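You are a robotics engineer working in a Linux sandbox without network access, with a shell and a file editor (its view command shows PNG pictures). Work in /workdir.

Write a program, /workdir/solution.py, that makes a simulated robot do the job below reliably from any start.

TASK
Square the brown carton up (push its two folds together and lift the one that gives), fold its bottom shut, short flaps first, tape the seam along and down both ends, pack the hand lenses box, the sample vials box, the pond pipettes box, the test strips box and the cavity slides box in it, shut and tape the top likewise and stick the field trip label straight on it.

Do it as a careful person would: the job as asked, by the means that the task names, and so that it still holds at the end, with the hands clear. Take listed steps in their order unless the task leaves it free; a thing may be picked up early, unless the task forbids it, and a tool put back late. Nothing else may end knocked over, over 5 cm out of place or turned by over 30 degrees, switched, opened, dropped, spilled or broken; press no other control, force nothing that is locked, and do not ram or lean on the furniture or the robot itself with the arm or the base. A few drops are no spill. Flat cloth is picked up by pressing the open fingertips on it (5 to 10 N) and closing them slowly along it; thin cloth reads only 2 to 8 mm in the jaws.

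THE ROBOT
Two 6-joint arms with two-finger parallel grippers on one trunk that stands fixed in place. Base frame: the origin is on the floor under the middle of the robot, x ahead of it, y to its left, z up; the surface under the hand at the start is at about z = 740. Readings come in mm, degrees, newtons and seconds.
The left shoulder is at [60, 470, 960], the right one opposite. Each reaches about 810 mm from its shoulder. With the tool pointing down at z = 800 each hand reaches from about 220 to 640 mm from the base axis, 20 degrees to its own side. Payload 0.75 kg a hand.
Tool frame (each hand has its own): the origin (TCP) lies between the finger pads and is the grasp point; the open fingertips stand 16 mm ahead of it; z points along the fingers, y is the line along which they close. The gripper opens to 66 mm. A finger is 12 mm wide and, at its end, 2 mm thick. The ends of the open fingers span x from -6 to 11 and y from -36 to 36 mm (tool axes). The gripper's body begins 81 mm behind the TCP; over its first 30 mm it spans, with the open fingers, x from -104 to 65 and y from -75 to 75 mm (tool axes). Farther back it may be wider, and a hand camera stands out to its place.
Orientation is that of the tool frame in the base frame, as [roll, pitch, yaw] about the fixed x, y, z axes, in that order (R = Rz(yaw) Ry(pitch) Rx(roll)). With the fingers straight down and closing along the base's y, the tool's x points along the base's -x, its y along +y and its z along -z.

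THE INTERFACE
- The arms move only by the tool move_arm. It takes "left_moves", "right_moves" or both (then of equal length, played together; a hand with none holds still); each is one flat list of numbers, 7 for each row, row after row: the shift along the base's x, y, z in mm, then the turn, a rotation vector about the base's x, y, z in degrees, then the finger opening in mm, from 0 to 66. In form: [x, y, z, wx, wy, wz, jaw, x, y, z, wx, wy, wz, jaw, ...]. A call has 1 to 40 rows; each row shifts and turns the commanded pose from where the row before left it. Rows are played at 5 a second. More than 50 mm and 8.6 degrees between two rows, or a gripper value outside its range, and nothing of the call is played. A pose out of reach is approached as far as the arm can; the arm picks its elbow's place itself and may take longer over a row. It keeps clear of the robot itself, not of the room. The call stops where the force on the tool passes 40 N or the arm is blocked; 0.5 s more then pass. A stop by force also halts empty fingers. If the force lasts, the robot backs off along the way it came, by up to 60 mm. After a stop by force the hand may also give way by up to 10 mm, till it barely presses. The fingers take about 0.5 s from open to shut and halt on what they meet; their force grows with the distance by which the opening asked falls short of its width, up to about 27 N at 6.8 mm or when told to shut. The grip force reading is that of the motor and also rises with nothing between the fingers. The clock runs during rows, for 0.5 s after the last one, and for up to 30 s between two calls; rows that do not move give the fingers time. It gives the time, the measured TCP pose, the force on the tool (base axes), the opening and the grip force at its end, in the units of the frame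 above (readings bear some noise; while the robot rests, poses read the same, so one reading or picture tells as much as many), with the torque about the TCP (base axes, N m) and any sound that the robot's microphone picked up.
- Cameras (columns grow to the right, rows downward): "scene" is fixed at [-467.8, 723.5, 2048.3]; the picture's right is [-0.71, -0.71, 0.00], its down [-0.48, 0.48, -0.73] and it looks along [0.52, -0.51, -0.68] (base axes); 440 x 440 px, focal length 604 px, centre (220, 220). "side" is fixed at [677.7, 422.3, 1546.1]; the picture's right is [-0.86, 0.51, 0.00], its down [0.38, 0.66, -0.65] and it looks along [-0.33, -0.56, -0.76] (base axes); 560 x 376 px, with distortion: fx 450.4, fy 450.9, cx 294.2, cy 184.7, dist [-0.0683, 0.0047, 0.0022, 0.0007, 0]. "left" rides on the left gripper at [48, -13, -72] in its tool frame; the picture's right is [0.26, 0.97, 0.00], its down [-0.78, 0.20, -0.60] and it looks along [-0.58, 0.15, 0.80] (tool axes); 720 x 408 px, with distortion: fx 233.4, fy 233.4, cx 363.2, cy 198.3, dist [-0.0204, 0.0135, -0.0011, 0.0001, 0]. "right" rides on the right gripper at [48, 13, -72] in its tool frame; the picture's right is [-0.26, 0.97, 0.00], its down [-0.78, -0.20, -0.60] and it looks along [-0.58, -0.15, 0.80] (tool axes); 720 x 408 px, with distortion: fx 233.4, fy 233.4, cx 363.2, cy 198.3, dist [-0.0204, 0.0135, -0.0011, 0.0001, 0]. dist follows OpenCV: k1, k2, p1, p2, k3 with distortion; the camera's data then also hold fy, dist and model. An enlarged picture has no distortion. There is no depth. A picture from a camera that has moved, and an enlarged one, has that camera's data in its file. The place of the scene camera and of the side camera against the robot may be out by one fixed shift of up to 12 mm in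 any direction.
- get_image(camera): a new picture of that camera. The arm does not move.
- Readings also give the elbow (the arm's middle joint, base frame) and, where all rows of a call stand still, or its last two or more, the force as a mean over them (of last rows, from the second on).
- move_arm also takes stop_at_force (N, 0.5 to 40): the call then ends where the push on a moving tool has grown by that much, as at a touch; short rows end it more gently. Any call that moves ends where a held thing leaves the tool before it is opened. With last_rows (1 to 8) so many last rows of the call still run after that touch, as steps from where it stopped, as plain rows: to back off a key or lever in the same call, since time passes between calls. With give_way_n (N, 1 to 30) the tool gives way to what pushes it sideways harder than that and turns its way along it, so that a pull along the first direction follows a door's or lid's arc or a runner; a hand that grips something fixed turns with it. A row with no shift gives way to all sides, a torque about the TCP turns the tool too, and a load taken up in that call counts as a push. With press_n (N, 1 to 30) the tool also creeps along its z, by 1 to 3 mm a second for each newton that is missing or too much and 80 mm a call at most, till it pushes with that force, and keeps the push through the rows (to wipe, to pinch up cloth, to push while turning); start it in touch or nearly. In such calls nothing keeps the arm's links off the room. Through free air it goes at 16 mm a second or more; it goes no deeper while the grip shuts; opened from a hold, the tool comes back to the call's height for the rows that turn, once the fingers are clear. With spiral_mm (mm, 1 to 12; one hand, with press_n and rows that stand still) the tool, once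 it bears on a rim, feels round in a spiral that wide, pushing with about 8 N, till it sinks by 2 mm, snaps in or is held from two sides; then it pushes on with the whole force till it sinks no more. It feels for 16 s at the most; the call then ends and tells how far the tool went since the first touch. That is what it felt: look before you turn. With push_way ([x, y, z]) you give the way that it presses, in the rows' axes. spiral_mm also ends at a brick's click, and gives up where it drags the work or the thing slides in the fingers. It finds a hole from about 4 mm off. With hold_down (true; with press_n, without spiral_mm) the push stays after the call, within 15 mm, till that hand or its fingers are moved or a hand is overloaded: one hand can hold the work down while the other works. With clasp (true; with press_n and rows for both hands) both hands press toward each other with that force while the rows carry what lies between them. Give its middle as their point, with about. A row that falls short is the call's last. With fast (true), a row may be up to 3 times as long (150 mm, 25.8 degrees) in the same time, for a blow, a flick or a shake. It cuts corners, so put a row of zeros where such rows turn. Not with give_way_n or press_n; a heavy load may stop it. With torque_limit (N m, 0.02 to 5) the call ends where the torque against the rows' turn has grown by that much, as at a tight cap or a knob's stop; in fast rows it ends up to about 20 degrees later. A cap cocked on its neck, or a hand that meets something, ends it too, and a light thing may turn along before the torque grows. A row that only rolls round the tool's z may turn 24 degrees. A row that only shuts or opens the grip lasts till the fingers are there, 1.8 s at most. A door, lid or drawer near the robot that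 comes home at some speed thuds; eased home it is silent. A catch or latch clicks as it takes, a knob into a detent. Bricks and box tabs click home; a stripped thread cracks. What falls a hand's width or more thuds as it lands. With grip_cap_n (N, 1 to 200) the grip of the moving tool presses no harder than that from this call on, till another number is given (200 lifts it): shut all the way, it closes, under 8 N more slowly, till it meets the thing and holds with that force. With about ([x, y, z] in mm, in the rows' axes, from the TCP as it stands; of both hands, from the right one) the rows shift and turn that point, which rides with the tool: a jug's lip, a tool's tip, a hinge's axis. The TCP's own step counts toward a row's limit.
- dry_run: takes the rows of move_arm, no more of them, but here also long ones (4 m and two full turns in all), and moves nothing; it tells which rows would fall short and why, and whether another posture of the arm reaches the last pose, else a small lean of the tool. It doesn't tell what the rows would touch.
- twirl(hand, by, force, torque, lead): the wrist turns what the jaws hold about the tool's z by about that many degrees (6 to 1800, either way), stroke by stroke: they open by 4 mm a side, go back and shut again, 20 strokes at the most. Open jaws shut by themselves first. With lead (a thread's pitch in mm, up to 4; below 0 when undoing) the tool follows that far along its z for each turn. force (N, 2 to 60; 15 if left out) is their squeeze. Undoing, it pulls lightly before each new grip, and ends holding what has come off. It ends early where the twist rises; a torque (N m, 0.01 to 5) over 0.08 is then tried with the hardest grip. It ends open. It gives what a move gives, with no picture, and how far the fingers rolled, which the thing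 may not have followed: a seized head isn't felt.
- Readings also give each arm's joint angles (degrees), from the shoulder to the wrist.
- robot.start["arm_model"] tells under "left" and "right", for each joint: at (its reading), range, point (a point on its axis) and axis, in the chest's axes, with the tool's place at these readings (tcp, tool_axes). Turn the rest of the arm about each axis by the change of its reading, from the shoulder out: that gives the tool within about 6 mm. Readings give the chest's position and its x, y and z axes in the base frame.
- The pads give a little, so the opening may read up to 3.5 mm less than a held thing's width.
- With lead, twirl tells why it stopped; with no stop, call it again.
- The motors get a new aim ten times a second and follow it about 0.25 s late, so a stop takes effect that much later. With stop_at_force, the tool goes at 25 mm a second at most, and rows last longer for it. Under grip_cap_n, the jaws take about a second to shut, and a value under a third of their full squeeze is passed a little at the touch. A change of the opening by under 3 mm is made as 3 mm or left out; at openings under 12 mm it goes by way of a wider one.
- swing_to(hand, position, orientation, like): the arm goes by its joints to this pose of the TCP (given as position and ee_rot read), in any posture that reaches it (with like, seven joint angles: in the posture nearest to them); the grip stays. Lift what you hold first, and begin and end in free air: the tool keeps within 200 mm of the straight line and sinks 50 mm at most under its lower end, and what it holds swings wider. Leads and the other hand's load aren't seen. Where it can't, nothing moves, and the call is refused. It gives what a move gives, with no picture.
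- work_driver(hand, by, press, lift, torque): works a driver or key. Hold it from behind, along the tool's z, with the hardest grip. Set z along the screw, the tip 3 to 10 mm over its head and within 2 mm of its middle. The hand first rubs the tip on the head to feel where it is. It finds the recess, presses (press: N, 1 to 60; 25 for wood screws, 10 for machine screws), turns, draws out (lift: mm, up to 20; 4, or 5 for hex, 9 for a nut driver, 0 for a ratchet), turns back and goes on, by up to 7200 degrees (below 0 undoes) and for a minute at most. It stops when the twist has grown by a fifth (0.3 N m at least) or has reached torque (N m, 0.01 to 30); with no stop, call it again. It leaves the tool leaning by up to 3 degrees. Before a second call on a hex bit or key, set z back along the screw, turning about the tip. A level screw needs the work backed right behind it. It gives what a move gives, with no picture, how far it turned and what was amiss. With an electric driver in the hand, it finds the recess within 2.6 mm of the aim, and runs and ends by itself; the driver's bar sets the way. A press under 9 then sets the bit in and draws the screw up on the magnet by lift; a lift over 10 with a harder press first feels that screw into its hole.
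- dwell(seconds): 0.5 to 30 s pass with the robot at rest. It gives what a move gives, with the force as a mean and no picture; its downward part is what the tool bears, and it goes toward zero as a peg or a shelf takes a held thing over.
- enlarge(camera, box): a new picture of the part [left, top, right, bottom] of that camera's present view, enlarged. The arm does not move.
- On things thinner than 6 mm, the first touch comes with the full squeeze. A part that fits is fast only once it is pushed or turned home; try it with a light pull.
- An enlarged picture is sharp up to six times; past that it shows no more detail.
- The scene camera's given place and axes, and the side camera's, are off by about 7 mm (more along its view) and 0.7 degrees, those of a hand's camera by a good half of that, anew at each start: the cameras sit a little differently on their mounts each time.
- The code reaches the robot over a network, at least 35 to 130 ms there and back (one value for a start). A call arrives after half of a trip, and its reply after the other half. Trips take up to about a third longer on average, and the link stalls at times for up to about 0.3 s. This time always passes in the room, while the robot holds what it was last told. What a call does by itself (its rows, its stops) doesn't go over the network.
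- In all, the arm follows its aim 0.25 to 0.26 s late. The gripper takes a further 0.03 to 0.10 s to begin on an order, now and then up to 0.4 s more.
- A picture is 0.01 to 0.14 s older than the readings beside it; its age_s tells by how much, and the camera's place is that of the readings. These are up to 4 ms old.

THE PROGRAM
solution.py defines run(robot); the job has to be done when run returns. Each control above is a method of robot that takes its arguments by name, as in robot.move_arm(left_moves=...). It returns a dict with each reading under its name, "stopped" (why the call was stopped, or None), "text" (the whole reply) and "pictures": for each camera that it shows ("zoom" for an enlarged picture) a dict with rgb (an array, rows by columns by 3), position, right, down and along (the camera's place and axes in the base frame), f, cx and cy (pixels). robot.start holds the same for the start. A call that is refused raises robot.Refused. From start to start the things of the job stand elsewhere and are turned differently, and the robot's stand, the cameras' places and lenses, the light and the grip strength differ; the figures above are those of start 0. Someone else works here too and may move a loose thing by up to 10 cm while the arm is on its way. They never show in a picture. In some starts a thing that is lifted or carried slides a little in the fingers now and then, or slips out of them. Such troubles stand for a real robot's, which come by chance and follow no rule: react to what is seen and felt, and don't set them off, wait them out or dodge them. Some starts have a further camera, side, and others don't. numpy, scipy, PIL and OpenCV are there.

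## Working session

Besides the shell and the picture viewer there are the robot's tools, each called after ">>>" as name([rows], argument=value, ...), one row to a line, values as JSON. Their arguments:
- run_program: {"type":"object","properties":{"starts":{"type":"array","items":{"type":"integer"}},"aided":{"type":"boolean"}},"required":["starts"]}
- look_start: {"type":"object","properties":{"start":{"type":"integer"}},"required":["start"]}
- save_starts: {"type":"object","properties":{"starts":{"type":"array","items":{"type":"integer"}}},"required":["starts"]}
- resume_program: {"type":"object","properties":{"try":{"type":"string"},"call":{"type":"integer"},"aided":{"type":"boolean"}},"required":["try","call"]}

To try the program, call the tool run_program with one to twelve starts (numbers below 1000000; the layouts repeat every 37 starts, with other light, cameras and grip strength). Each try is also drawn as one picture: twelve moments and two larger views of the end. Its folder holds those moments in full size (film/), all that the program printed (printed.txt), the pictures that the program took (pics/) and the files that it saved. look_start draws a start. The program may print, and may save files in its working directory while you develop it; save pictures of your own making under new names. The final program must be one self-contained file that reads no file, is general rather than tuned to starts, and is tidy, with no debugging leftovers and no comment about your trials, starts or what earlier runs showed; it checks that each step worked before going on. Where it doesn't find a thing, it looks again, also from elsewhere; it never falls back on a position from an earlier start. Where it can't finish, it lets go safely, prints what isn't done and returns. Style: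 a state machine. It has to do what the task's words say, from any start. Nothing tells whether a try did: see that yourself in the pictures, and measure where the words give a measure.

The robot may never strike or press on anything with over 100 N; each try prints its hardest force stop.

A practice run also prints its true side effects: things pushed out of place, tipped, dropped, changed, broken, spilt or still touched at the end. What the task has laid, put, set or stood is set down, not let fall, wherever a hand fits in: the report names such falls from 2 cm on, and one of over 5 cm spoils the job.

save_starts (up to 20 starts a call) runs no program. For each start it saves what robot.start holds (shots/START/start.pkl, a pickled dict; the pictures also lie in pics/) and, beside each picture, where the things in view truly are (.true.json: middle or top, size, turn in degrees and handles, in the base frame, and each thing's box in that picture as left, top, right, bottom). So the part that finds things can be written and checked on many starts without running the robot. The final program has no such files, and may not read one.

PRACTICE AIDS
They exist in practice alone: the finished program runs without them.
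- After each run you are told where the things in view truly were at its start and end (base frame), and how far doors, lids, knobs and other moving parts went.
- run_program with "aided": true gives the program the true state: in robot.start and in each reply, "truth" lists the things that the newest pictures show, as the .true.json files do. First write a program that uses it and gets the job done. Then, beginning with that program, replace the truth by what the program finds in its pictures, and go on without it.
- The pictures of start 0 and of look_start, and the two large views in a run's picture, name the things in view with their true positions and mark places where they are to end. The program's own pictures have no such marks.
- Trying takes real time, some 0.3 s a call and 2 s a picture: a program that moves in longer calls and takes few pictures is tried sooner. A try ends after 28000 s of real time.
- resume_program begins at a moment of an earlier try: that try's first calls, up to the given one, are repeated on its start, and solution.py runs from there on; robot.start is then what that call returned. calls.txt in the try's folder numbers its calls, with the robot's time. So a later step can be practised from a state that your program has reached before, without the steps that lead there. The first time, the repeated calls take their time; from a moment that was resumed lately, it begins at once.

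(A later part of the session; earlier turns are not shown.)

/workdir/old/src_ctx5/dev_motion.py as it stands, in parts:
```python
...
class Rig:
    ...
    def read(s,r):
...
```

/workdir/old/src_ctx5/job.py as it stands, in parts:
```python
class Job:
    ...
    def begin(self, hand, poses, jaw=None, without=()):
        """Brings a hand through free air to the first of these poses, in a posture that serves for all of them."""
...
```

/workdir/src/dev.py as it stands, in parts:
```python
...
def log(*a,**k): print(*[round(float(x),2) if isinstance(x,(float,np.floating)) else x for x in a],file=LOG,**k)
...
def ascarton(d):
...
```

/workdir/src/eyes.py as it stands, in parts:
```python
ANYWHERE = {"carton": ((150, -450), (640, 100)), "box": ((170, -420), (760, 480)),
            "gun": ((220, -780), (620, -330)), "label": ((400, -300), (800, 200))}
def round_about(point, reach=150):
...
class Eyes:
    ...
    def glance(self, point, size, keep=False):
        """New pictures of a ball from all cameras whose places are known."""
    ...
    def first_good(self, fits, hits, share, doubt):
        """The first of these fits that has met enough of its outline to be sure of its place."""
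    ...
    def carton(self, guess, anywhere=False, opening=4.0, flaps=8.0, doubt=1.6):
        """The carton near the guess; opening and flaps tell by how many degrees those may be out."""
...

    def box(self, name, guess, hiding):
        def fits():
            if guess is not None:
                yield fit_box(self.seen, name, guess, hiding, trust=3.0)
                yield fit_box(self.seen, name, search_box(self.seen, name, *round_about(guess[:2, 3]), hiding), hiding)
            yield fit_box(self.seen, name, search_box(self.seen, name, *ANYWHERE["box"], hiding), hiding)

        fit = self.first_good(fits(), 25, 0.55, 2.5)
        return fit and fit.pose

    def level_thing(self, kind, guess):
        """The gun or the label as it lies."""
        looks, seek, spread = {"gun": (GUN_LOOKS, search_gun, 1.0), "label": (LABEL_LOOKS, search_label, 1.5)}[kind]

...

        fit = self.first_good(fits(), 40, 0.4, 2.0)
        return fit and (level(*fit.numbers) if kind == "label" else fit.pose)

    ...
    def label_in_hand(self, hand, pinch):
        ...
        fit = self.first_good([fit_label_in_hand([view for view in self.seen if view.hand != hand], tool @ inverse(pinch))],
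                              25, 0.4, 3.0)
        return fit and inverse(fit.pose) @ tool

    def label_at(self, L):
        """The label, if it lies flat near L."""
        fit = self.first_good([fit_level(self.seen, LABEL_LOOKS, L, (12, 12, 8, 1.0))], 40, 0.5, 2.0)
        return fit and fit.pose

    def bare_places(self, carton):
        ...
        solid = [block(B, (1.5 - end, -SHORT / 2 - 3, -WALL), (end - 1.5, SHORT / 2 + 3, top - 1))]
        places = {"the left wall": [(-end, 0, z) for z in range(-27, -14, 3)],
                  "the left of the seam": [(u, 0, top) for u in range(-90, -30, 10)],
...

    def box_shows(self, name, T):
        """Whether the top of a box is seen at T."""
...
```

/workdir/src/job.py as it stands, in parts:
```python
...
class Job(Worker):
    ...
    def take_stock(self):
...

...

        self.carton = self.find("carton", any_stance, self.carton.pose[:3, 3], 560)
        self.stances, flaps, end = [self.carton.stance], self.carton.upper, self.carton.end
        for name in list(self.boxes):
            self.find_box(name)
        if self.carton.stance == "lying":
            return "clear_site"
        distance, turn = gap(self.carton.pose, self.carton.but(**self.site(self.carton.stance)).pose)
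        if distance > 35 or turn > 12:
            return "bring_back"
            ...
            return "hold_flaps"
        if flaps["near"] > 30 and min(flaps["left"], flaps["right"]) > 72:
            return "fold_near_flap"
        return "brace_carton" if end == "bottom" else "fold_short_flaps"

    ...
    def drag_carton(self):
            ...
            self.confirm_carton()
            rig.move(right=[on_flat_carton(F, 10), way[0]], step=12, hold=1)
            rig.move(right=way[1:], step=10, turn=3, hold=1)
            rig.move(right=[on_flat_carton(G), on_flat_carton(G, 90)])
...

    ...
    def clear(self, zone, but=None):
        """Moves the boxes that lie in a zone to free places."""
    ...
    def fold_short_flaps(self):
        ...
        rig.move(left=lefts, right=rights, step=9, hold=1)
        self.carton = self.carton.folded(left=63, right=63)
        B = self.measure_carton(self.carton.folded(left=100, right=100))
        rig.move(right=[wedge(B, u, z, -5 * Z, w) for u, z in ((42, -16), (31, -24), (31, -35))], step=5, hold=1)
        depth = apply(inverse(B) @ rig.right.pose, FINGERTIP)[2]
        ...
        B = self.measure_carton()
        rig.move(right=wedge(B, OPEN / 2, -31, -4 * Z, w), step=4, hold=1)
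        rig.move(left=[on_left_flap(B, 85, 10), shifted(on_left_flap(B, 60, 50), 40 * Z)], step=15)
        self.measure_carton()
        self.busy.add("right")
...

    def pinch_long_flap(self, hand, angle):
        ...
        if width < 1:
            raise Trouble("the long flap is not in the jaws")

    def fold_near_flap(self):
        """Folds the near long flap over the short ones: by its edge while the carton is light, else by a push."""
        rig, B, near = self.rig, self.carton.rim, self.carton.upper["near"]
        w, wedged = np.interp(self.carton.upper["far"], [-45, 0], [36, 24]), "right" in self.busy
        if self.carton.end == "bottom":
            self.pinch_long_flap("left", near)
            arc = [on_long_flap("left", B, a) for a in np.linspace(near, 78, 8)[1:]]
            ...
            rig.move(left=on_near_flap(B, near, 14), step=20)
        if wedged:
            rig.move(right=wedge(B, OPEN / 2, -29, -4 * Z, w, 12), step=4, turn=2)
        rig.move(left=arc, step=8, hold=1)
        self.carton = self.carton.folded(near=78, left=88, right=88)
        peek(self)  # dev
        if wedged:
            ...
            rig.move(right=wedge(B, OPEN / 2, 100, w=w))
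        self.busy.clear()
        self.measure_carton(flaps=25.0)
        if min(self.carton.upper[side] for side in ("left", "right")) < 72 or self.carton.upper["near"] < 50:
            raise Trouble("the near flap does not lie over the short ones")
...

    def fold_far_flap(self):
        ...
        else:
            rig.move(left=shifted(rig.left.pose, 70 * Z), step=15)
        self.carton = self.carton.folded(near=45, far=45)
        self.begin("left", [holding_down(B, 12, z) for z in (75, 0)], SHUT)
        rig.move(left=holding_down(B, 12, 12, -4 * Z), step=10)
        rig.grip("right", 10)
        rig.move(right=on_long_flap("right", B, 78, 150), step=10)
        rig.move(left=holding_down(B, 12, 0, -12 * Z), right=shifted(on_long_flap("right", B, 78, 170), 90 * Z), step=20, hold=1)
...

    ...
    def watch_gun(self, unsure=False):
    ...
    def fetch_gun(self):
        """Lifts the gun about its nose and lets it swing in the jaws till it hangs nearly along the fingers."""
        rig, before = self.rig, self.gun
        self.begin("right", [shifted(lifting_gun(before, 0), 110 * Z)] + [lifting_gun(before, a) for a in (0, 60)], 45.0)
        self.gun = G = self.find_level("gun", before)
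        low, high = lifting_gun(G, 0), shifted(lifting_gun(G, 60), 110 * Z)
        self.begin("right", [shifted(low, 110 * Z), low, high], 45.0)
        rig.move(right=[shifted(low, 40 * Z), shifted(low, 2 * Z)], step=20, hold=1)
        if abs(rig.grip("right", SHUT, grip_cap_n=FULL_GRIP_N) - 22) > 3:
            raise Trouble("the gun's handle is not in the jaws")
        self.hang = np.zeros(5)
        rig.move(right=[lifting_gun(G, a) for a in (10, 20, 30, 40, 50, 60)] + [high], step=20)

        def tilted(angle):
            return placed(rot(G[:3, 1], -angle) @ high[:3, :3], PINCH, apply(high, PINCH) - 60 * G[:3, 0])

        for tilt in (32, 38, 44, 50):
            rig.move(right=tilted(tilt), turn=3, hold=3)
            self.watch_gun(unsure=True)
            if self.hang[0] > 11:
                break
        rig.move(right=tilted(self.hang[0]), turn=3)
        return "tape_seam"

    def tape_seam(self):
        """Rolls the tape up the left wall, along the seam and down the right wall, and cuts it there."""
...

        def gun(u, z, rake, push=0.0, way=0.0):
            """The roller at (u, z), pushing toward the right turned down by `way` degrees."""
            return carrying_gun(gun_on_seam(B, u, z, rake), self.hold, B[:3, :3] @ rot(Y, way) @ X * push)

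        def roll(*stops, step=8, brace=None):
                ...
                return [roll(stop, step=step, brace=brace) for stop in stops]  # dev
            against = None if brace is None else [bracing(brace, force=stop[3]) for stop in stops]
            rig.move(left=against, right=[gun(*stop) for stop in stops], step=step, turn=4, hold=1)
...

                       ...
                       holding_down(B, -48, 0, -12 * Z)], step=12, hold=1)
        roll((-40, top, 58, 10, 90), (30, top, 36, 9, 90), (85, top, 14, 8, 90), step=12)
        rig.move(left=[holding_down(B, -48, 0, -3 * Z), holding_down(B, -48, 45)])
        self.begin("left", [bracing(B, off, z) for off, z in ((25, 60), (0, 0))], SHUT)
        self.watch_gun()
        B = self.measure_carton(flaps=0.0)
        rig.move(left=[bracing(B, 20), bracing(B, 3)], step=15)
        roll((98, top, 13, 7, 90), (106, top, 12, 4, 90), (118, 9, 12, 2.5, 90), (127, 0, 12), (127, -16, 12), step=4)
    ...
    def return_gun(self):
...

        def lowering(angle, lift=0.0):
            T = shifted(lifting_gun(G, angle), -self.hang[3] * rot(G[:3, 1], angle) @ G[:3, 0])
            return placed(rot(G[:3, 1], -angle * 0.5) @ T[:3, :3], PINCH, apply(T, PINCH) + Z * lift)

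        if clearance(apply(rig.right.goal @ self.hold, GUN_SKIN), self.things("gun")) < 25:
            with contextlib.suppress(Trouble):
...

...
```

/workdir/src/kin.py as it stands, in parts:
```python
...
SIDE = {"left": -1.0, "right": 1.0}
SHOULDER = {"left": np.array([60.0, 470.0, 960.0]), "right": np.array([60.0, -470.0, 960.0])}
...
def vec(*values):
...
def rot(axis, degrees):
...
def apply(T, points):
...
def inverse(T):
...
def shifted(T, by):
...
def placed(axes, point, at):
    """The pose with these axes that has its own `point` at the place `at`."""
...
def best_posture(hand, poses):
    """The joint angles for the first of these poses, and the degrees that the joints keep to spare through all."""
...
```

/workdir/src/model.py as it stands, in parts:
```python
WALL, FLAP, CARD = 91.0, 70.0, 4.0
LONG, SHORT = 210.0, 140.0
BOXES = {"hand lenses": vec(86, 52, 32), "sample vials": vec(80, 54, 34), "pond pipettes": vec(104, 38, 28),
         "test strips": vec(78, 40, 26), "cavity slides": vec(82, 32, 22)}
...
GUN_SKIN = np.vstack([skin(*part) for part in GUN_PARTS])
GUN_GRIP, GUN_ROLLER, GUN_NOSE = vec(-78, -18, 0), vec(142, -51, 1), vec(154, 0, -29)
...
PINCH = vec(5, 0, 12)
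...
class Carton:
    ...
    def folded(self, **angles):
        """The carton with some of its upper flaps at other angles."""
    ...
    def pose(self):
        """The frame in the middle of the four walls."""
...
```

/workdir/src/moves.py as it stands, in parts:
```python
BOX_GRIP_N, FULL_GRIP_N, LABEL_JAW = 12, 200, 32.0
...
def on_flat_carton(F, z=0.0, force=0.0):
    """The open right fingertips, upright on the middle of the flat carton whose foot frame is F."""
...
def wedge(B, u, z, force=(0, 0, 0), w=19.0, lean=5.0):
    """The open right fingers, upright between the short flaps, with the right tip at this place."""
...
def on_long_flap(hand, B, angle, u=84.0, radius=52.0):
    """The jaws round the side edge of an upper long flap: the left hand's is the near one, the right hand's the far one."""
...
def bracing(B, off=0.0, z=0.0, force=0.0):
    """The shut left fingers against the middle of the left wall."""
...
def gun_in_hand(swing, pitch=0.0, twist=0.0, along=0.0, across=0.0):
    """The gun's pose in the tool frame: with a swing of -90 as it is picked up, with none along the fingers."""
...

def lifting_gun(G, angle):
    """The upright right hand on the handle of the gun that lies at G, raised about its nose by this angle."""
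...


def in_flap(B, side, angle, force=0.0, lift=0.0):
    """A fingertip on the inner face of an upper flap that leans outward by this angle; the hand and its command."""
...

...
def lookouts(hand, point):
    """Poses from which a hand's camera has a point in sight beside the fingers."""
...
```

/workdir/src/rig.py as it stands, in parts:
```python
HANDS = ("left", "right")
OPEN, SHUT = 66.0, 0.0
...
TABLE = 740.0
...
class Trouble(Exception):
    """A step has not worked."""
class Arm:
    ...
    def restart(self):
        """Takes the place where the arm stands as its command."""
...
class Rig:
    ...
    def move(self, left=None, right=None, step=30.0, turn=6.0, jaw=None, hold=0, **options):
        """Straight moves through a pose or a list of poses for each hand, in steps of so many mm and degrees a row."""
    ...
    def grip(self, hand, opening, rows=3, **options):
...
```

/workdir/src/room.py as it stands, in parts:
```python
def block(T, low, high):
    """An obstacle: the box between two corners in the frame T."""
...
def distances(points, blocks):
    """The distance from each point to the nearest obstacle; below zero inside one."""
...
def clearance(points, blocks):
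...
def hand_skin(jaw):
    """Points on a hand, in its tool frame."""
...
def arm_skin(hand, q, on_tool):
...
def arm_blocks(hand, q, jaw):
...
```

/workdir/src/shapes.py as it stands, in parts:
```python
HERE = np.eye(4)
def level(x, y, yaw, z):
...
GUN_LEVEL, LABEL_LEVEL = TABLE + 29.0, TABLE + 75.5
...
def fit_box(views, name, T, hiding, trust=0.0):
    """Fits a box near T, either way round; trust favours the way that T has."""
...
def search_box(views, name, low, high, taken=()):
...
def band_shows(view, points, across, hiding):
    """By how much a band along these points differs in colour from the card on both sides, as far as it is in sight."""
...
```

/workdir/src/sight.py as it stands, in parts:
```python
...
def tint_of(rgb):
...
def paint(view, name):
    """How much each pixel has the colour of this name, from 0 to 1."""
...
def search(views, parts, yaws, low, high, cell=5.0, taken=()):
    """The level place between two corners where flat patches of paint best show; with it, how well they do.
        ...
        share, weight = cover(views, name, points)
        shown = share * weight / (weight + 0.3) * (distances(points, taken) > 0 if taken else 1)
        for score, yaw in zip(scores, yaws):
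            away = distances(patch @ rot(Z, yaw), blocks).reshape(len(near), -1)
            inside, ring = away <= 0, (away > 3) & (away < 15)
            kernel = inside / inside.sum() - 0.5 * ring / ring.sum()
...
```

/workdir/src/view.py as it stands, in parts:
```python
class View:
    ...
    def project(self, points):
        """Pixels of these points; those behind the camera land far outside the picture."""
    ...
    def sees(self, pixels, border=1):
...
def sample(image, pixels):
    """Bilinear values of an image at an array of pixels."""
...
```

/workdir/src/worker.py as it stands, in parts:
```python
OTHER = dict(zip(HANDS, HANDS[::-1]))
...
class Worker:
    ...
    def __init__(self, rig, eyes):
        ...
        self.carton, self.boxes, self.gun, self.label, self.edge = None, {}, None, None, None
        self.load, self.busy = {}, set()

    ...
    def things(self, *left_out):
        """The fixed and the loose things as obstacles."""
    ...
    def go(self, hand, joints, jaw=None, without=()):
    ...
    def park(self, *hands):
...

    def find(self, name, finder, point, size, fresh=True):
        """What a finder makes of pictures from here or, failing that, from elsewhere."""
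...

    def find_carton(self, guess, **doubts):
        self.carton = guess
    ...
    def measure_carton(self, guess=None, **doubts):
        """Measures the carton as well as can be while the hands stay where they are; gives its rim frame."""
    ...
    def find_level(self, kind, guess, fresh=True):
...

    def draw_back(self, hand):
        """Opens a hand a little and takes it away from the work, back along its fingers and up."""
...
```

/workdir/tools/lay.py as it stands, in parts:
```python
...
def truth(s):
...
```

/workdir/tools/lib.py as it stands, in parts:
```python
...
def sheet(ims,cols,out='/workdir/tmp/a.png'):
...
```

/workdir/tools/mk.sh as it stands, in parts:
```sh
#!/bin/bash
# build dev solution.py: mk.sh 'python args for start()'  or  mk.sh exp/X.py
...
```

```bash
cd /workdir && cat tools/lay.py | head -20; grep -h "red tape gun" runs/0[89]*/log.txt | grep "^   red" | awk '{print}' | cut -c1-110 | awk 'NR%3==1' | head -40
```

```text
import json,pickle,glob,numpy as np,cv2
def truth(s):
    T={}
    for f in glob.glob(f'/workdir/shots/{s}/pics/*.true.json'):
        for t in json.load(open(f))['things']: T[t['name']]=t
    return T
def ortho(p,z=740,x0=100,x1=900,y0=-850,y1=500,s=2.5):
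    ys,xs=np.meshgrid(np.arange(y1,y0,-s),np.arange(x1,x0,-s))
    d=np.stack([xs,ys,np.full_like(xs,z)],-1)-p['position']
    a=d@p['along'];u=d@p['right']/a;v=d@p['down']/a
    if p.get('dist') is not None:
        k=p['dist'];r=u*u+v*v;g=1+k[0]*r+k[1]*r*r;u,v=u*g,v*g
    return cv2.remap(p['rgb'],(p['cx']+p['f']*u).astype('f'),(p['cy']+p['f']*v).astype('f'),cv2.INTER_LINEAR)
if __name__=='__main__':
    import sys
    ims=[]
    for s in map(int,sys.argv[1:]):
        st=pickle.load(open(f'/workdir/shots/{s}/start.pkl','rb'))
        a=ortho(st['pictures']['scene'],s=3.5);b=ortho(st['pictures']['side'],s=3.5)
        im=np.maximum(a,b)
   red tape gun #32 LRLRLR 651 0.65 d0.6 [ 438.9 -520.5  769.    10.4] | err [-0.1 -1.5  0.   0.4] 
   red tape gun #32 LRLRLR 655 0.64 d0.6 [ 438.9 -520.2  769.    10.5] | err [-0.1 -1.2  0.   0.5] 
   red tape gun #445 LRscsi 431 0.92 d0.7 [ 472.8 -631.4  769.    16.4] | err [ 1.7 -0.6  0.   0.4] 
   red tape gun #303 LRscsi 267 0.74 d0.8 [ 348.4 -550.9  769.    11. ] | err [0.1 1.4 0.  0.4] 
   red tape gun #850 LRscsi 411 0.90 d0.7 [ 470.6 -635.9  769.    18.6] | err [ 0.5 -2.1  0.   0.5] 
   red tape gun #713 LRscsi 280 0.92 d1.0 [ 522.1 -517.   769.    10.8] | err [ 0.  -0.1  0.  -0.1] 
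   red tape gun #269 LRscsi 311 0.66 d0.9 [ 381.8 -540.3  769.    13.1] | err [1.3 1.9 0.  0.4] 
   red tape gun #801 LRscsi 294 0.93 d0.9 [ 384.1 -540.1  769.    13.4]
   red tape gun #264 LRscsi 329 0.91 d0.9 [ 495.1 -616.9  769.    10.9] | err [ 1.  -1.7  0.   0.4] 
   red tape gun #221 LRscsi 324 0.95 d0.9 [ 442.1 -534.4  769.    12.2] | err [-0.1  1.8  0.   0.4] 
   red tape gun #659 LRscsi 452 0.95 d0.7 [ 440.5 -537.1  769.    11.8] | err [0.4 2.  0.  0. ] 
```

```bash
cd /workdir && cat > tmp/g2.py <<'E'
exec(open('/workdir/tools/lib.py').read())
def lowering(G,angle,lift=0.,along=0):
    T = shifted(lifting_gun(G, angle), -along * rot(G[:3, 1], angle) @ G[:3, 0])
    return placed(rot(G[:3, 1], -angle * 0.5) @ T[:3, :3], PINCH, apply(T, PINCH) + Z * lift)
def variants(G):
    low=lifting_gun(G,0); out={}
    for name,up,back in (('old',110,0),('70',70,0),('70b30',70,30),('60b50',60,50)):
        high=shifted(lifting_gun(G,60),up*Z-back*G[:3,0])
        til=lambda a:placed(rot(G[:3, 1], -a) @ high[:3, :3], PINCH, apply(high, PINCH) - (60-back) * G[:3, 0])
        out[name]=best_posture('right',[shifted(low,110*Z),low,lifting_gun(G,30),lifting_gun(G,60),high,til(32),til(50),til(14)])[1]
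    out['ret']=best_posture('right',[lowering(G,62,70),lowering(G,62),lowering(G,0),lowering(G,0,110)])[1]
    out['ret50']=best_posture('right',[lowering(G,62,50),lowering(G,62),lowering(G,0),lowering(G,0,110)])[1]
    return out
for x in (320,380,440,500,560):
  for y in (-490,-570,-660):
    print(x,y,*[{k:round(max(v,-99)) for k,v in variants(level(x,y,yaw,GUN_LEVEL)).items()} for yaw in (3,20)])
G=level(440,-570,10,GUN_LEVEL); print(apply(lifting_gun(G,60),PINCH), np.linalg.norm(GUN_SKIN-GUN_GRIP,axis=1).max())
E
python3 tmp/g2.py
```

```text
320 -490 {'old': 14, '70': 14, '70b30': 14, '60b50': 14, 'ret': 14, 'ret50': 14} {'old': 15, '70': 15, '70b30': 15, '60b50': 15, 'ret': 15, 'ret50': 15}
320 -570 {'old': 17, '70': 17, '70b30': 17, '60b50': 17, 'ret': 17, 'ret50': 17} {'old': 18, '70': 18, '70b30': 18, '60b50': 18, 'ret': 18, 'ret50': 18}
320 -660 {'old': 23, '70': 23, '70b30': 23, '60b50': 23, 'ret': 23, 'ret50': 23} {'old': 25, '70': 25, '70b30': 25, '60b50': 25, 'ret': 25, 'ret50': 25}
380 -490 {'old': 19, '70': 19, '70b30': 19, '60b50': 19, 'ret': 19, 'ret50': 19} {'old': 21, '70': 21, '70b30': 21, '60b50': 21, 'ret': 21, 'ret50': 21}
380 -570 {'old': 22, '70': 22, '70b30': 22, '60b50': 22, 'ret': 22, 'ret50': 22} {'old': 24, '70': 24, '70b30': 24, '60b50': 24, 'ret': 24, 'ret50': 24}
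380 -660 {'old': 27, '70': 27, '70b30': 27, '60b50': 27, 'ret': 27, 'ret50': 27} {'old': 30, '70': 30, '70b30': 30, '60b50': 30, 'ret': 30, 'ret50': 30}
440 -490 {'old': 26, '70': 18, '70b30': 18, '60b50': 16, 'ret': 26, 'ret50': 26} {'old': 27, '70': 27, '70b30': 27, '60b50': 27, 'ret': 27, 'ret50': 27}
440 -570 {'old': 27, '70': 28, '70b30': 28, '60b50': 27, 'ret': 28, 'ret50': 28} {'old': 27, '70': 30, '70b30': 30, '60b50': 30, 'ret': 30, 'ret50': 30}
440 -660 {'old': 22, '70': 31, '70b30': 33, '60b50': 33, 'ret': 33, 'ret50': 33} {'old': 23, '70': 31, '70b30': 34, '60b50': 35, 'ret': 35, 'ret50': 35}
500 -490 {'old': 12, '70': 16, '70b30': 16, '60b50': 14, 'ret': 32, 'ret50': 32} {'old': 12, '70': 25, '70b30': 32, '60b50': 30, 'ret': 34, 'ret50': 34}
500 -570 {'old': 3, '70': 19, '70b30': 25, '60b50': 23, 'ret': 34, 'ret50': 34} {'old': 5, '70': 20, '70b30': 31, '60b50': 35, 'ret': 36, 'ret50': 36}
500 -660 {'old': -99, '70': -5, '70b30': 19, '60b50': 22, 'ret': 37, 'ret50': 37} {'old': -99, '70': 2, '70b30': 19, '60b50': 24, 'ret': 35, 'ret50': 35}
560 -490 {'old': -99, '70': -99, '70b30': 7, '60b50': 7, 'ret': 37, 'ret50': 37} {'old': -99, '70': -99, '70b30': 4, '60b50': 6, 'ret': 35, 'ret50': 35}
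560 -570 {'old': -99, '70': -99, '70b30': -11, '60b50': -8, 'ret': 35, 'ret50': 35} {'old': -99, '70': -99, '70b30': -99, '60b50': -4, 'ret': 32, 'ret50': 32}
560 -660 {'old': -99, '70': -99, '70b30': -99, '60b50': -99, 'ret': 30, 'ret50': 30} {'old': -99, '70': -99, '70b30': -99, '60b50': -99, 'ret': 24, 'ret50': 27}
[ 495.  -578.6  949.4] 238.0966190436143
```

```bash
cd /workdir && python3 - <<'E'
import re
p='src/moves.py'; s=open(p).read()
old=s[s.index('def lifting_gun'):s.index('def in_flap')]
new='''def lifting_gun(G, angle, lean=0.0, lift=0.0, back=0.0):
    """The right hand on the handle of the gun that lies at G, raised about its nose by this angle and then lifted."""
    T = G @ inverse(gun_in_hand(-90))
    pinch = apply(G @ pose(rot(Y, angle), GUN_NOSE), apply(inverse(G) @ T, PINCH) - GUN_NOSE)
    return placed(rot(G[:3, 1], -lean) @ T[:3, :3], PINCH, pinch + lift * Z - back * G[:3, 0])


'''
s=s.replace(old,new); open(p,'w').write(s)
p='src/job.py'; s=open(p).read()
old=s[s.index('        rig, before = self.rig, self.gun\n'):s.index('    def tape_seam')]
new='''        rig, before = self.rig, self.gun

        def way(G):
            return [lifting_gun(G, 0, lift=110), *(lifting_gun(G, a, a / 3) for a in range(0, 61, 10)), lifting_gun(G, 60, 24, 90, 20)]

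        self.begin("right", way(before), 45.0)
        self.gun = G = self.find_level("gun", before)
        self.begin("right", way(G), 45.0)
        rig.move(right=[lifting_gun(G, 0, lift=z) for z in (40, 2)], step=20, hold=1)
        if abs(rig.grip("right", SHUT, grip_cap_n=FULL_GRIP_N) - 22) > 3:
            raise Trouble("the gun's handle is not in the jaws")
        self.hang, back = np.zeros(5), max(G[0, 3] - 370, 60)
        rig.move(right=way(G)[2:], step=20, turn=3)
        for lean in (32, 38, 44, 50):
            rig.move(right=lifting_gun(G, 60, lean, 110, back), step=20, turn=3, hold=3)
            self.watch_gun(unsure=True)
            if self.hang[0] > 11:
                break
        rig.move(right=lifting_gun(G, 60, self.hang[0], 110, back), turn=3)
        return "tape_seam"

'''
s=s.replace(old,new)
old=s[s.index('            T = shifted(lifting_gun(G, angle), -self.hang[3]'):s.index('        if clearance(apply(rig.right.goal @ self.hold')]
new='''            return shifted(lifting_gun(G, angle, angle / 2, lift), -self.hang[3] * rot(G[:3, 1], angle) @ G[:3, 0])

'''
s=s.replace(old,new); open(p,'w').write(s)
E
cat > tmp/g2.py <<'E'
exec(open('/workdir/tools/lib.py').read())
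def f(G):
    back=max(G[0,3]-370,60)
    way=[lifting_gun(G, 0, lift=110), *(lifting_gun(G, a, a / 3) for a in range(0, 61, 20)), lifting_gun(G, 60, 24, 90, 20)]+[lifting_gun(G,60,l,110,back) for l in (32,50,11)]
    return round(max(best_posture('right',way)[1],-99))
for x in (320,380,440,500,560):
    print(x,[[f(level(x,y,yaw,GUN_LEVEL)) for yaw in (0,10,22)] for y in (-480,-570,-660)])
E
python3 tmp/g2.py
```

```text
320 [[13, 14, 15], [16, 17, 19], [22, 24, 25]]
380 [[19, 20, 21], [22, 23, 24], [27, 28, 30]]
440 [[25, 26, 27], [28, 29, 30], [32, 34, 35]]
500 [[25, 32, 34], [33, 35, 37], [38, 36, 35]]
560 [[25, 33, 35], [33, 34, 32], [26, 23, 17]]
```

```bash
cd /workdir && cat > tmp/t1.py <<'E'
exec(open('/workdir/tools/req.py').read().split("if __name__")[0])
for run,n,kind,a,e in queries(sys.argv[1],['tape']):
    c=ascarton(a[0]); B, end, top = c.rim, LONG / 2 + CARD + 0.5, CARD / 2 + 0.5
    solid = [block(B, (1.5 - end, -SHORT / 2 - 3, -WALL), (end - 1.5, SHORT / 2 + 3, top - 1))]
    P=[[(-end,0,z+d) for d in (-4,-2,0,2,4)] for z in (-52,-42,-32,-22,-12)]+[[(u+d,0,top) for d in (-8,-4,0,4,8)] for u in range(-90,91,20)]+[[(end,0,z+d) for d in (-4,-2,0,2,4)] for z in (-12,-22,-32,-42,-52)]
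    r=[round(100*max(band_shows(v,apply(B,p),B[:3,1],solid) for v in e.seen)) for p in P]
    print(run,n,c.end,r[:5],r[5:15],r[15:])
E
python3 tmp/t1.py '09[5-9]*'; python3 tools/tape.py '09[5-9]*'
```

```text
097_start11 860 top [37, 37, 34, 32, 32] [76, 74, 70, 69, 69, 70, 70, 68, 67, 65] [65, 68, 67, 72, 74]
098_start24 279 bottom [14, 13, 16, 17, 19] [24, 5, 10, 48, 58, 60, 62, 53, 54, 53] [39, 1, 2, 0, 1]
098_start24 466 bottom [21, 20, 20, 20, 20] [22, 3, 11, 74, 75, 63, 66, 65, 53, 51] [55, 56, 32, 2, 2]
098_start24 872 top [30, 24, 18, 16, 14] [12, 6, 23, 51, 56, 59, 59, 55, 66, 64] [54, 58, 65, 70, 71]
098_start30 278 bottom [18, 20, 20, 22, 29] [81, 79, 77, 75, 74, 73, 76, 76, 75, 76] [51, 53, 53, 4, 2]
098_start30 669 top [18, 16, 15, 16, 18] [78, 75, 73, 72, 73, 74, 75, 74, 74, 66] [58, 60, 64, 70, 69]
```

View /workdir/tmp/a.png

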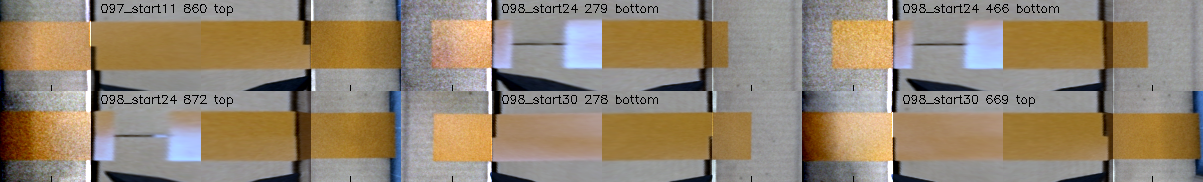

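```bash
cd /workdir && python3 - <<'E'
def sub(p,old,new,n=1):
    s=open(p).read(); assert s.count(old)>=1,(p,old); s=s.replace(old,new) if n==0 else s.replace(old,new,n); open(p,'w').write(s)
def between(p,a,b,new):
    s=open(p).read(); i=s.index(a); j=s.index(b,i) if b else len(s); open(p,'w').write(s[:i]+new+s[j:])
# tape check
between('src/eyes.py','        places = {"the left wall"','    def box_shows','''        steps = np.linspace(-1, 1, 5)[:, None]
        stretches = [("the seam", vec(u, 0, top) + 8 * steps * X) for u in range(-90, 91, 10)]
        stretches += [(f"the {hand} wall", vec(-SIDE[hand] * end, 0, z) + 4 * steps * Z) for hand in HANDS for z in (-14, -24, -34)]
        shown = [max(band_shows(view, apply(B, points), B[:3, 1], solid) for view in self.seen) for _, points in stretches]
        log("   tape", *[round(100 * v) for v in shown])  # dev
        return sorted({name for (name, _), share in zip(stretches, shown) if share < 0.075})

''')
# box search
sub('src/sight.py','''        shown = share * weight / (weight + 0.3) * (distances(points, taken) > 0 if taken else 1)
''','''        shown = share * weight / (weight + 0.3)
        for z in (height, TABLE + 5) if taken else ():
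            shown *= distances(points + (z - height) * Z, taken) > 3
''')
between('src/eyes.py','    def box(self, name','        fit = self.first_good(fits(), 25','''    def box(self, name, guess, hiding):
        def fits():
            if guess is not None:
                yield fit_box(self.seen, name, guess, hiding, trust=3.0)
            taken = list(hiding)
            for region in [round_about(guess[:2, 3])] if guess is not None else [], [ANYWHERE["box"]] * 3:
                for low, high in region:
                    T = search_box(self.seen, name, low, high, taken)
                    yield fit_box(self.seen, name, T, hiding)
                    taken.append(block(T, -BOXES[name] / 2, BOXES[name] / 2))

''')
between('src/eyes.py','            for region in [round_about','        fit = self.first_good(fits(), 25','''            for region in ([] if guess is None else [round_about(guess[:2, 3])]) + [ANYWHERE["box"]] * 3:
                T = search_box(self.seen, name, *region, taken)
                yield fit_box(self.seen, name, T, hiding)
                taken.append(block(T, -BOXES[name] / 2, BOXES[name] / 2))

''')
sub('src/eyes.py','''                              25, 0.4, 3.0)''','''                              25, 0.22, 3.0)''')
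sub('src/eyes.py','fit = self.first_good(fits(), 40, 0.4, 2.0)','fit = self.first_good(fits(), 40, 0.33 if kind == "label" else 0.4, 2.0)')
sub('src/eyes.py','(12, 12, 8, 1.0))], 40, 0.5, 2.0)','(12, 12, 8, 1.0))], 40, 0.36, 2.0)')
# drag
sub('src/job.py','''            rig.move(right=[on_flat_carton(F, 10), way[0]], step=12, hold=1)
''','''            rig.move(right=on_flat_carton(F, 12), step=15)
            rig.move(right=way[0], step=4, hold=1)
''')
# exits
between('src/worker.py','    def draw_back',None,'''    def leave(self, hand):
        """Takes a hand out of the work by the way that was noted when it went in: jaw openings, each with its poses."""
        for jaw, poses in self.exits.pop(hand, ()):
            if jaw != self.rig.arms[hand].jaw:
                self.rig.grip(hand, jaw)
            self.rig.move(**{hand: poses}, step=10)

    def draw_back(self, hand):
        """Opens a hand a little and takes it away from the work: back along its fingers, unless they lie flat, and up."""
        arm = self.rig.arms[hand]
        with contextlib.suppress(Trouble):
            self.leave(hand)
        if arm.jaw < 10 and arm.width > 1:
            self.rig.grip(hand, min(arm.width + 14, OPEN), grip_cap_n=FULL_GRIP_N)
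        flat = arm.width < 1 and arm.pose[2, 2] > -0.55
        for shift in (40 * Z if flat else 10 * Z - 50 * arm.pose[:3, 2], 70 * Z):
            if clearance(apply(arm.pose, hand_skin(arm.width)), self.things()) < 40:
                with contextlib.suppress(Trouble):
                    self.rig.move(**{hand: [arm.pose, shifted(arm.pose, shift)]}, step=12)
        arm.restart()
''')
sub('src/worker.py','self.load, self.busy = {}, set()','self.load, self.exits, self.busy = {}, {}, set()')
between('src/worker.py','    def find(self, name','    def find_carton','''    def look_out(self, hand, T):
        """Brings a hand to a pose that keeps well clear of everything, if it does."""
        joints, spare = best_posture(hand, [T])
        other = self.rig.arms[OTHER[hand]]
        blocks = self.things() + arm_blocks(other.hand, other.joints, other.width)
        if spare < 3 or clearance(arm_skin(hand, joints, hand_skin(OPEN)), blocks) < 40:
            return False
        self.go(hand, joints, OPEN)
        return True

    def find(self, name, finder, point, size, fresh=True):
        """What a finder makes of pictures from here or, failing that, from elsewhere."""
        if fresh:
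            self.eyes.glance(point, size)
        found = finder()
        nearer = sorted(set(HANDS) - self.busy, key=lambda hand: np.linalg.norm(point - SHOULDER[hand]))
        outlooks = [(hand, T, point) for pair in zip(*(lookouts(hand, point) for hand in nearer)) for hand, T in zip(nearer, pair)]
        outlooks += [(hand, T, at) for hand in nearer for y in (150, 480) for at in [vec(420, SIDE[hand] * y, TABLE)]
                     for T in itertools.islice(lookouts(hand, at), 0, None, 3)]
        for hand, T, at in outlooks:
            if found is None and self.look_out(hand, T):
                log("   lookout", name, hand)  # dev
                self.eyes.seen = self.eyes.seen[-12:]
                self.eyes.glance(at, size + 300, keep=True)
                found = finder()
        if found is None:
            raise Trouble(f"the {name} is not to be seen")
        return found

''')
# wedge and pinch exits
sub('src/job.py','''        self.carton = self.carton.folded(left=63, right=63)
        B = self.measure_carton(self.carton.folded(left=100, right=100))
''','''        B = self.measure_carton(self.carton.folded(left=100, right=100))
''')
sub('src/job.py','''        rig.move(right=wedge(B, OPEN / 2, -31, -4 * Z, w), step=4, hold=1)
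''','''        rig.move(right=wedge(B, OPEN / 2, -31, -4 * Z, w), step=4, hold=1)
        self.exits["right"] = [(54, [wedge(B, OPEN / 2, z, w=w) for z in (-20, 100)])]
''')
sub('src/job.py','''            raise Trouble("the long flap is not in the jaws")
''','''            raise Trouble("the long flap is not in the jaws")
        self.exits[hand] = [(SHUT, [on_long_flap(hand, B, a) for a in (68, 58, 48)]),
                            (24, [on_long_flap(hand, B, 48, 130), shifted(on_long_flap(hand, B, 48, 150), 40 * Z)])]
''')
between('src/job.py','''        if wedged:
            rig.move(right=wedge(B, OPEN / 2, -20, w=w), jaw''','        self.busy.clear()','''        if wedged:
            rig.move(right=wedge(B, OPEN / 2, -20, w=w), jaw={"right": 54}, step=3)
            self.exits["right"] = [(54, wedge(B, OPEN / 2, 100, w=w))]
            self.leave("right")
''')
sub('src/job.py','for side in ("left", "right")) < 72 or','for side in ("left", "right")) < 45 or')
between('src/job.py','''        if self.carton.end == "bottom":
            rig.move(left=[on_long_flap("left", B, a) for a in (68, 58, 48)], step=10)''','''        else:
            rig.move(left=shifted(rig.left.pose, 70 * Z)''','''        if "left" in self.exits:
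            self.leave("left")
''')
sub('src/job.py','''        rig.grip("right", 10)
''','''        del self.exits["right"]
        rig.grip("right", 10)
''')
sub('src/job.py','''        if flaps["near"] > 30 and min(flaps["left"], flaps["right"]) > 72:
''','''        if flaps["near"] > 25:
''')
sub('src/job.py','''        self.carton = self.find("carton", any_stance, self.carton.pose[:3, 3], 560)
''','''        self.carton = self.find("carton", any_stance, self.carton.pose[:3, 3], 560)
        middle = self.carton.pose[:3, 3]
        for hand in HANDS:
            any(self.look_out(hand, T) for T in lookouts(hand, middle))
        self.eyes.glance(middle, 560)
        self.carton = self.eyes.carton(self.carton, opening=25.0, flaps=25.0) or self.carton
        self.park(*HANDS)
''')
E
sed -n 1,97p src/room.py
```

```text
def block(T, low, high):
    """An obstacle: the box between two corners in the frame T."""
    low, high = np.asarray(low, float), np.asarray(high, float)
    return inverse(T @ pose(None, (low + high) / 2)), (high - low) / 2


def skin(low, high, spacing=30.0):
    """Points on the faces of a box."""
    axes = [np.linspace(a, b, int(np.ceil((b - a) / spacing)) + 1) for a, b in zip(low, high)]
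    points = np.array(list(itertools.product(*axes)))
    return points[(np.isclose(points, low) | np.isclose(points, high)).any(1)]


def distances(points, blocks):
    """The distance from each point to the nearest obstacle; below zero inside one."""
    into, half = map(np.array, zip(*blocks))
    d = np.abs(into[:, :3, :3] @ points.T + into[:, :3, 3:]) - half[..., None]
    return (np.sqrt((np.maximum(d, 0) ** 2).sum(1)) + np.minimum(d.max(1), 0)).min(0)


def clearance(points, blocks):
    return distances(points, blocks).min()


HAND_PARTS = [((-35, -70, -105), (35, 70, -72)), ((35, -30, -85), (65, 30, -58)),
              ((-110, -25, -135), (-55, 25, -92)), ((-35, -35, -230), (35, 35, -105))]
HAND_SKIN = np.vstack([skin(*part, spacing=24.0) for part in HAND_PARTS])
FIXTURES = [block(np.eye(4), (-500, -1200, 0), (1200, 1200, TABLE)),
            block(np.eye(4), (-300, -700, 0), (183, 700, 842))]


def hand_skin(jaw):
    """Points on a hand, in its tool frame."""
    depth = np.array([0.0, 12.0, 25.0, 45.0, 70.0])
    fingers = [(x, side * y, TIP - d) for d in depth for side in (-1, 1)
               for x in (-0.38 * d, 10 + 0.3 * d) for y in (jaw / 2, jaw / 2 + 1 + min(0.44 * d, 27))]
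    return np.vstack([fingers, HAND_SKIN])


def forearm(hand, q):
    _, elbow, wrist = forward(hand, q)
    return pose(frame(wrist - elbow, x=np.cross(Z, wrist - SHOULDER[hand])), elbow)


FOREARM_PART = (-28, -28, -30), (28, 28, FOREARM)
FOREARM_SKIN = skin(*FOREARM_PART, spacing=60.0)


def arm_skin(hand, q, on_tool):
    return np.vstack([apply(forward(hand, q)[0], on_tool), apply(forearm(hand, q), FOREARM_SKIN)])


def arm_blocks(hand, q, jaw):
    T = forward(hand, q)[0]
    fingers = (-20, -jaw / 2 - 20, -72), (28, jaw / 2 + 20, TIP)
    return [block(T, *part) for part in HAND_PARTS + [fingers]] + [block(forearm(hand, q), *FOREARM_PART)]


def find_way(hand, start, end, on_tool, blocks):
    """Postures to pass through from one to another so that the arm keeps clear of the obstacles."""
    def spare(q):
        return clearance(arm_skin(hand, q, on_tool), blocks)

    def raised(q, by):
        return np.clip(q - vec(0, by, 0, 0, 0, 0), JOINT_LOW + 20, JOINT_HIGH)

    def worst(way):
        least = np.inf
        for a, b in zip(way, way[1:]):
            count = 2 + int(np.abs((b - a) * (1, 1, 0.8, 0.5, 0.5, 0.25)).max() / 4)
            least = min(least, *map(spare, np.linspace(a, b, count)[1:]))
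        return least

    needed = min(20.0, spare(start) - 2, spare(end) - 2)
    ways = [[start, end]]
    for by in (10, 22, 36):
        ways += [[start, raised((start + end) / 2, by), end], [start, raised(start, by), raised(end, by), end]]
    ways += [[start, raised(start, by), raised(PARKED[hand], by), raised(end, by), end] for by in (0, 15, 30)]
    scores = []
    for way in ways:
        scores.append(worst(way))
        if scores[-1] >= needed:
            return way[1:]
    if max(scores) < min(needed, 5.0):
        raise Trouble(f"the {hand} hand has no free way")
    return ways[int(np.argmax(scores))][1:]


PARKED = {"left": vec(15, -30, 115, 0, 80, 0), "right": vec(-5, -30, 115, 0, 80, 0)}
SURVEY = {"left": [(61, 41, 41, 0, 86, 1), (47, 35, 52, 4, 96, 57), (50, -2, 98, -3, 80, 41), (70, 5, 105, -45, 70, -8),
                   (54, 6, 102, -19, 44, -85), (19, 2, 96, -9, 79, -110), (29, 3, 90, -3, 91, -31), (21, 10, 98, 51, 100, 2),
                   (41, 10, 99, 23, 67, -32), (35, 28, 64, 30, 100, -11)],
          "right": [(-18, -9, 112, -1, 82, -8), (1, 2, 95, -4, 85, -59), (35, -1, 111, -37, 36, -90), (50, 10, 95, -45, 80, -45),
                    (44, -21, 140, -5, 26, 8), (37, -15, 110, -2, 81, 27), (47, 26, 63, 3, 100, 18), (47, 29, 64, 0, 87, 107),
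                    (33, 14, 97, 37, 71, 70), (10, 7, 101, 50, 81, 85)]}
```

```bash
cd /workdir && cat > tools/ed.py <<'E'
def sub(p,old,new,n=1):
    p='/workdir/src/'+p; s=open(p).read(); assert s.count(old)>=1,(p,old); s=s.replace(old,new) if n==0 else s.replace(old,new,n); open(p,'w').write(s)
def between(p,a,b,new):
    p='/workdir/src/'+p; s=open(p).read(); i=s.index(a); j=s.index(b,i) if b else len(s); open(p,'w').write(s[:i]+new+s[j:])
E
python3 - <<'E'
exec(open('/workdir/tools/ed.py').read())
sub('worker.py','                self.eyes.seen = self.eyes.seen[-12:]\n','')
sub('worker.py','''            return False
        self.go(hand, joints, OPEN)
        return True
''','''            return False
        with contextlib.suppress(Trouble):
            self.go(hand, joints, OPEN)
            return True
        return False
''')
sub('job.py','''        roll((-40, top, 58, 10, 90),''','''        self.watch_gun()
        B = self.measure_carton(flaps=0.0)
        roll((-40, top, 58, 10, 90),''')
sub('job.py','''        def gun(u, z, rake, push=0.0, way=0.0):''','''        firmness = 1 + 0.15 * min(self.tries["check_tape", len(self.done)], 2)

        def gun(u, z, rake, push=0.0, way=0.0):''')
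sub('job.py','B[:3, :3] @ rot(Y, way) @ X * push)','B[:3, :3] @ rot(Y, way) @ X * push * firmness)')
sub('job.py','bracing(brace, force=stop[3])','bracing(brace, force=stop[3] * firmness)')
E
tools/mk.sh "halt=8,peek=1"; python3 tools/req.py '098_start16' box 2>&1 | cut -c1-150 | grep -n "NONE\|pond" | head -30
```

```text
4:   pond pipette #32 LRLRLR 82 0.15 d1.5 NONE | true [648.  90. 754.] -134.0 0
5:   pond pipette #34 RLRLRL 88 0.10 d3.7 NONE | true [648.  90. 754.] -134.0 0
6:   pond pipette #37 RLRLLR 374 0.61 d0.7 [ 644.    92.2  754.  -133.6] | err [-4.   2.2  0.   0.4] 
7:   pond pipette #40 RLLRLR 437 0.64 d0.7 [ 643.6   92.3  754.  -134.7] | err [-4.4  2.3  0.  -0.7] 
8:   pond pipette #43 LRLRLR 160 0.13 d2.0 NONE | true [648.  90. 754.] -134.0 0
9:   pond pipette #46 LRLRLR 176 0.13 d2.1 NONE | true [648.  90. 754.] -134.0 0
10:   pond pipette #49 LRLRLR 579 0.61 d0.6 [ 643.9   92.1  754.  -135.5] | err [-4.1  2.1  0.  -1.5] 
11:   pond pipette #52 LRLRLR 657 0.62 d0.6 [ 643.8   92.2  754.  -135.3] | err [-4.2  2.2  0.  -1.3] 
12:   pond pipette #55 LRLRLR 723 0.64 d0.5 [ 643.6   92.1  754.  -135.2] | err [-4.4  2.1  0.  -1.2] 
13:   pond pipette #58 LRLRLR 730 0.64 d0.5 [ 643.4   91.8  754.  -135.1] | err [-4.6  1.8  0.  -1.1] 
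14:   pond pipette #61 LRLRLR 777 0.64 d0.5 [ 643.3   91.7  754.  -135. ] | err [-4.7  1.7  0.  -1. ] 
15:   pond pipette #64 LRLRLR 122 0.06 d3.3 NONE | true [648.  90. 754.] -134.0 0
16:   pond pipette #67 LRLRLR 46 0.04 d4.7 NONE | true [648.  90. 754.] -134.0 0
17:   pond pipette #70 LRLRLR 51 0.05 d4.6 NONE | true [648.  90. 754.] -134.0 0
18:   pond pipette #73 LRLRLR 289 0.13 d1.5 NONE | true [648.  90. 754.] -134.0 0
19:   pond pipette #76 LRLRLR 22 0.02 d7.2 NONE | true [648.  90. 754.] -134.0 0
20:   pond pipette #79 LRLRLR 19 0.02 d11.8 NONE | true [648.  90. 754.] -134.0 0
21:   pond pipette #82 LRLRLR 13 0.01 d14.5 NONE | true [648.  90. 754.] -134.0 0
22:   pond pipette #85 LRLRLR 13 0.01 d14.5 NONE | true [648.  90. 754.] -134.0 0
25:   pond pipette #120 LRLRLR 66 0.13 d1.1 NONE | true [648.  90. 754.] -134.0 0
26:   pond pipette #122 RLRLRL 359 0.65 d0.7 [ 644.    91.9  754.  -134.7] | err [-4.   1.9  0.  -0.7] 
27:   pond pipette #125 RLRLLR 410 0.66 d0.7 [ 644.    92.1  754.  -134.9] | err [-4.   2.1  0.  -0.9] 
28:   pond pipette #128 RLLRLR 462 0.68 d0.6 [ 643.9   92.2  754.  -134.9] | err [-4.1  2.2  0.  -0.9] 
29:   pond pipette #131 LRLRLR 495 0.66 d0.6 [ 643.9   92.1  754.  -134.9] | err [-4.1  2.1  0.  -0.9] 
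30:   pond pipette #134 LRLRLR 518 0.63 d0.6 [ 643.8   92.1  754.  -134.8] | err [-4.2  2.1  0.  -0.8] 
31:   pond pipette #137 LRLRLR 152 0.10 d2.1 NONE | true [648.  90. 754.] -134.0 0
32:   pond pipette #140 LRLRLR 658 0.63 d0.5 [ 644.    92.1  754.  -135.2] | err [-4.   2.1  0.  -1.2] 
33:   pond pipette #143 LRLRLR 732 0.65 d0.5 [ 643.9   91.8  754.  -135.2] | err [-4.1  1.8  0.  -1.2] 
34:   pond pipette #146 LRLRLR 733 0.64 d0.5 [ 643.7   91.6  754.  -134.8] | err [-4.3  1.6  0.  -0.8] 
37:   pond pipette #182 LRLRLR 341 0.64 d0.7 [ 643.4   91.3  754.  -135.6] | err [-4.6  1.3  0.  -1.6] 
```

```bash
cd /workdir && cat > tmp/q8.py <<'E'
exec(open('/workdir/tools/req.py').read().split("if __name__")[0])
name=sys.argv[3]
for run,n,kind,a,e in queries(sys.argv[1],['box'],int(sys.argv[2]),int(sys.argv[2])):
    if a[0]!=name: continue
    t=e.rig.truth[name+' box']; P=vec(*t['centre']); ims=[]
    taken=list(a[2])
    for k in range(3):
        size=BOXES[name]; own = [block(HERE, -size * (0.5, 0.42, 0.5), size * (0.5, 0.42, 0.5))]
        at,sc=search(e.seen, [(name, TABLE + size[2] - 6, own, 1.0)], np.arange(0, 180, 10),*ANYWHERE['box'],taken=taken); print(at,sc); taken.append(block(level(*at,TABLE+14),-size/2,size/2))
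    print('near',search(e.seen, [(name, TABLE + size[2] - 6, own, 1.0)], np.arange(0, 180, 10),*round_about(P,60)))
    for v in e.seen:
        px=v.project(P)
        if v.sees(px[None])[0]:
            r=int(70*v.f/np.linalg.norm(P-v.eye))+4
            c=lambda im:cv2.resize(cv2.getRectSubPix(im,(2*r,2*r),tuple(map(float,px))),(110,110),interpolation=cv2.INTER_NEAREST)
            top=sample(v.rgb,v.project(P+Z*14)[None])[0]; ta=tint_of(top.astype(float))-v.cast
            print(v.n,top,np.round(ta*100),round(np.degrees(np.arctan2(ta[1],ta[0]))))
            ims.append(np.vstack([c(v.rgb),c(np.repeat((paint(v,name)*255).astype('uint8')[...,None],3,2))]))
    sheet(ims,10); break
E
python3 tmp/q8.py 098_start16 32 'pond pipettes'
```

```text
[615.  80.  70.] 0.32713897429559446
[660.  95.  70.] 0.21743697628552414
[385. -50.  10.] 0.04969296034072801
near (array([618.,  80.,  70.]), np.float64(0.33808809733341433))
2 [252 204 116] [20. 53.] 69
5 [230 197 150] [14. 25.] 60
6 [236 188 128] [23. 35.] 57
8 [243 231 199] [ 4. 13.] 72
9 [41 36 33] [12.  6.] 26
11 [251 238 207] [ 5. 12.] 70
12 [229 175 104] [27. 48.] 61
15 [224 182 122] [21. 37.] 60
17 [247 197 134] [21. 36.] 59
18 [25 24 24] [ 4. -1.] -18
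20 [237 186 117] [23. 43.] 62
21 [229 176 109] [26. 44.] 59
26 [55 58 52] [-5.  9.] 121
27 [146 135 115] [ 8. 14.] 58
29 [33 32 29] [2. 7.] 74
```

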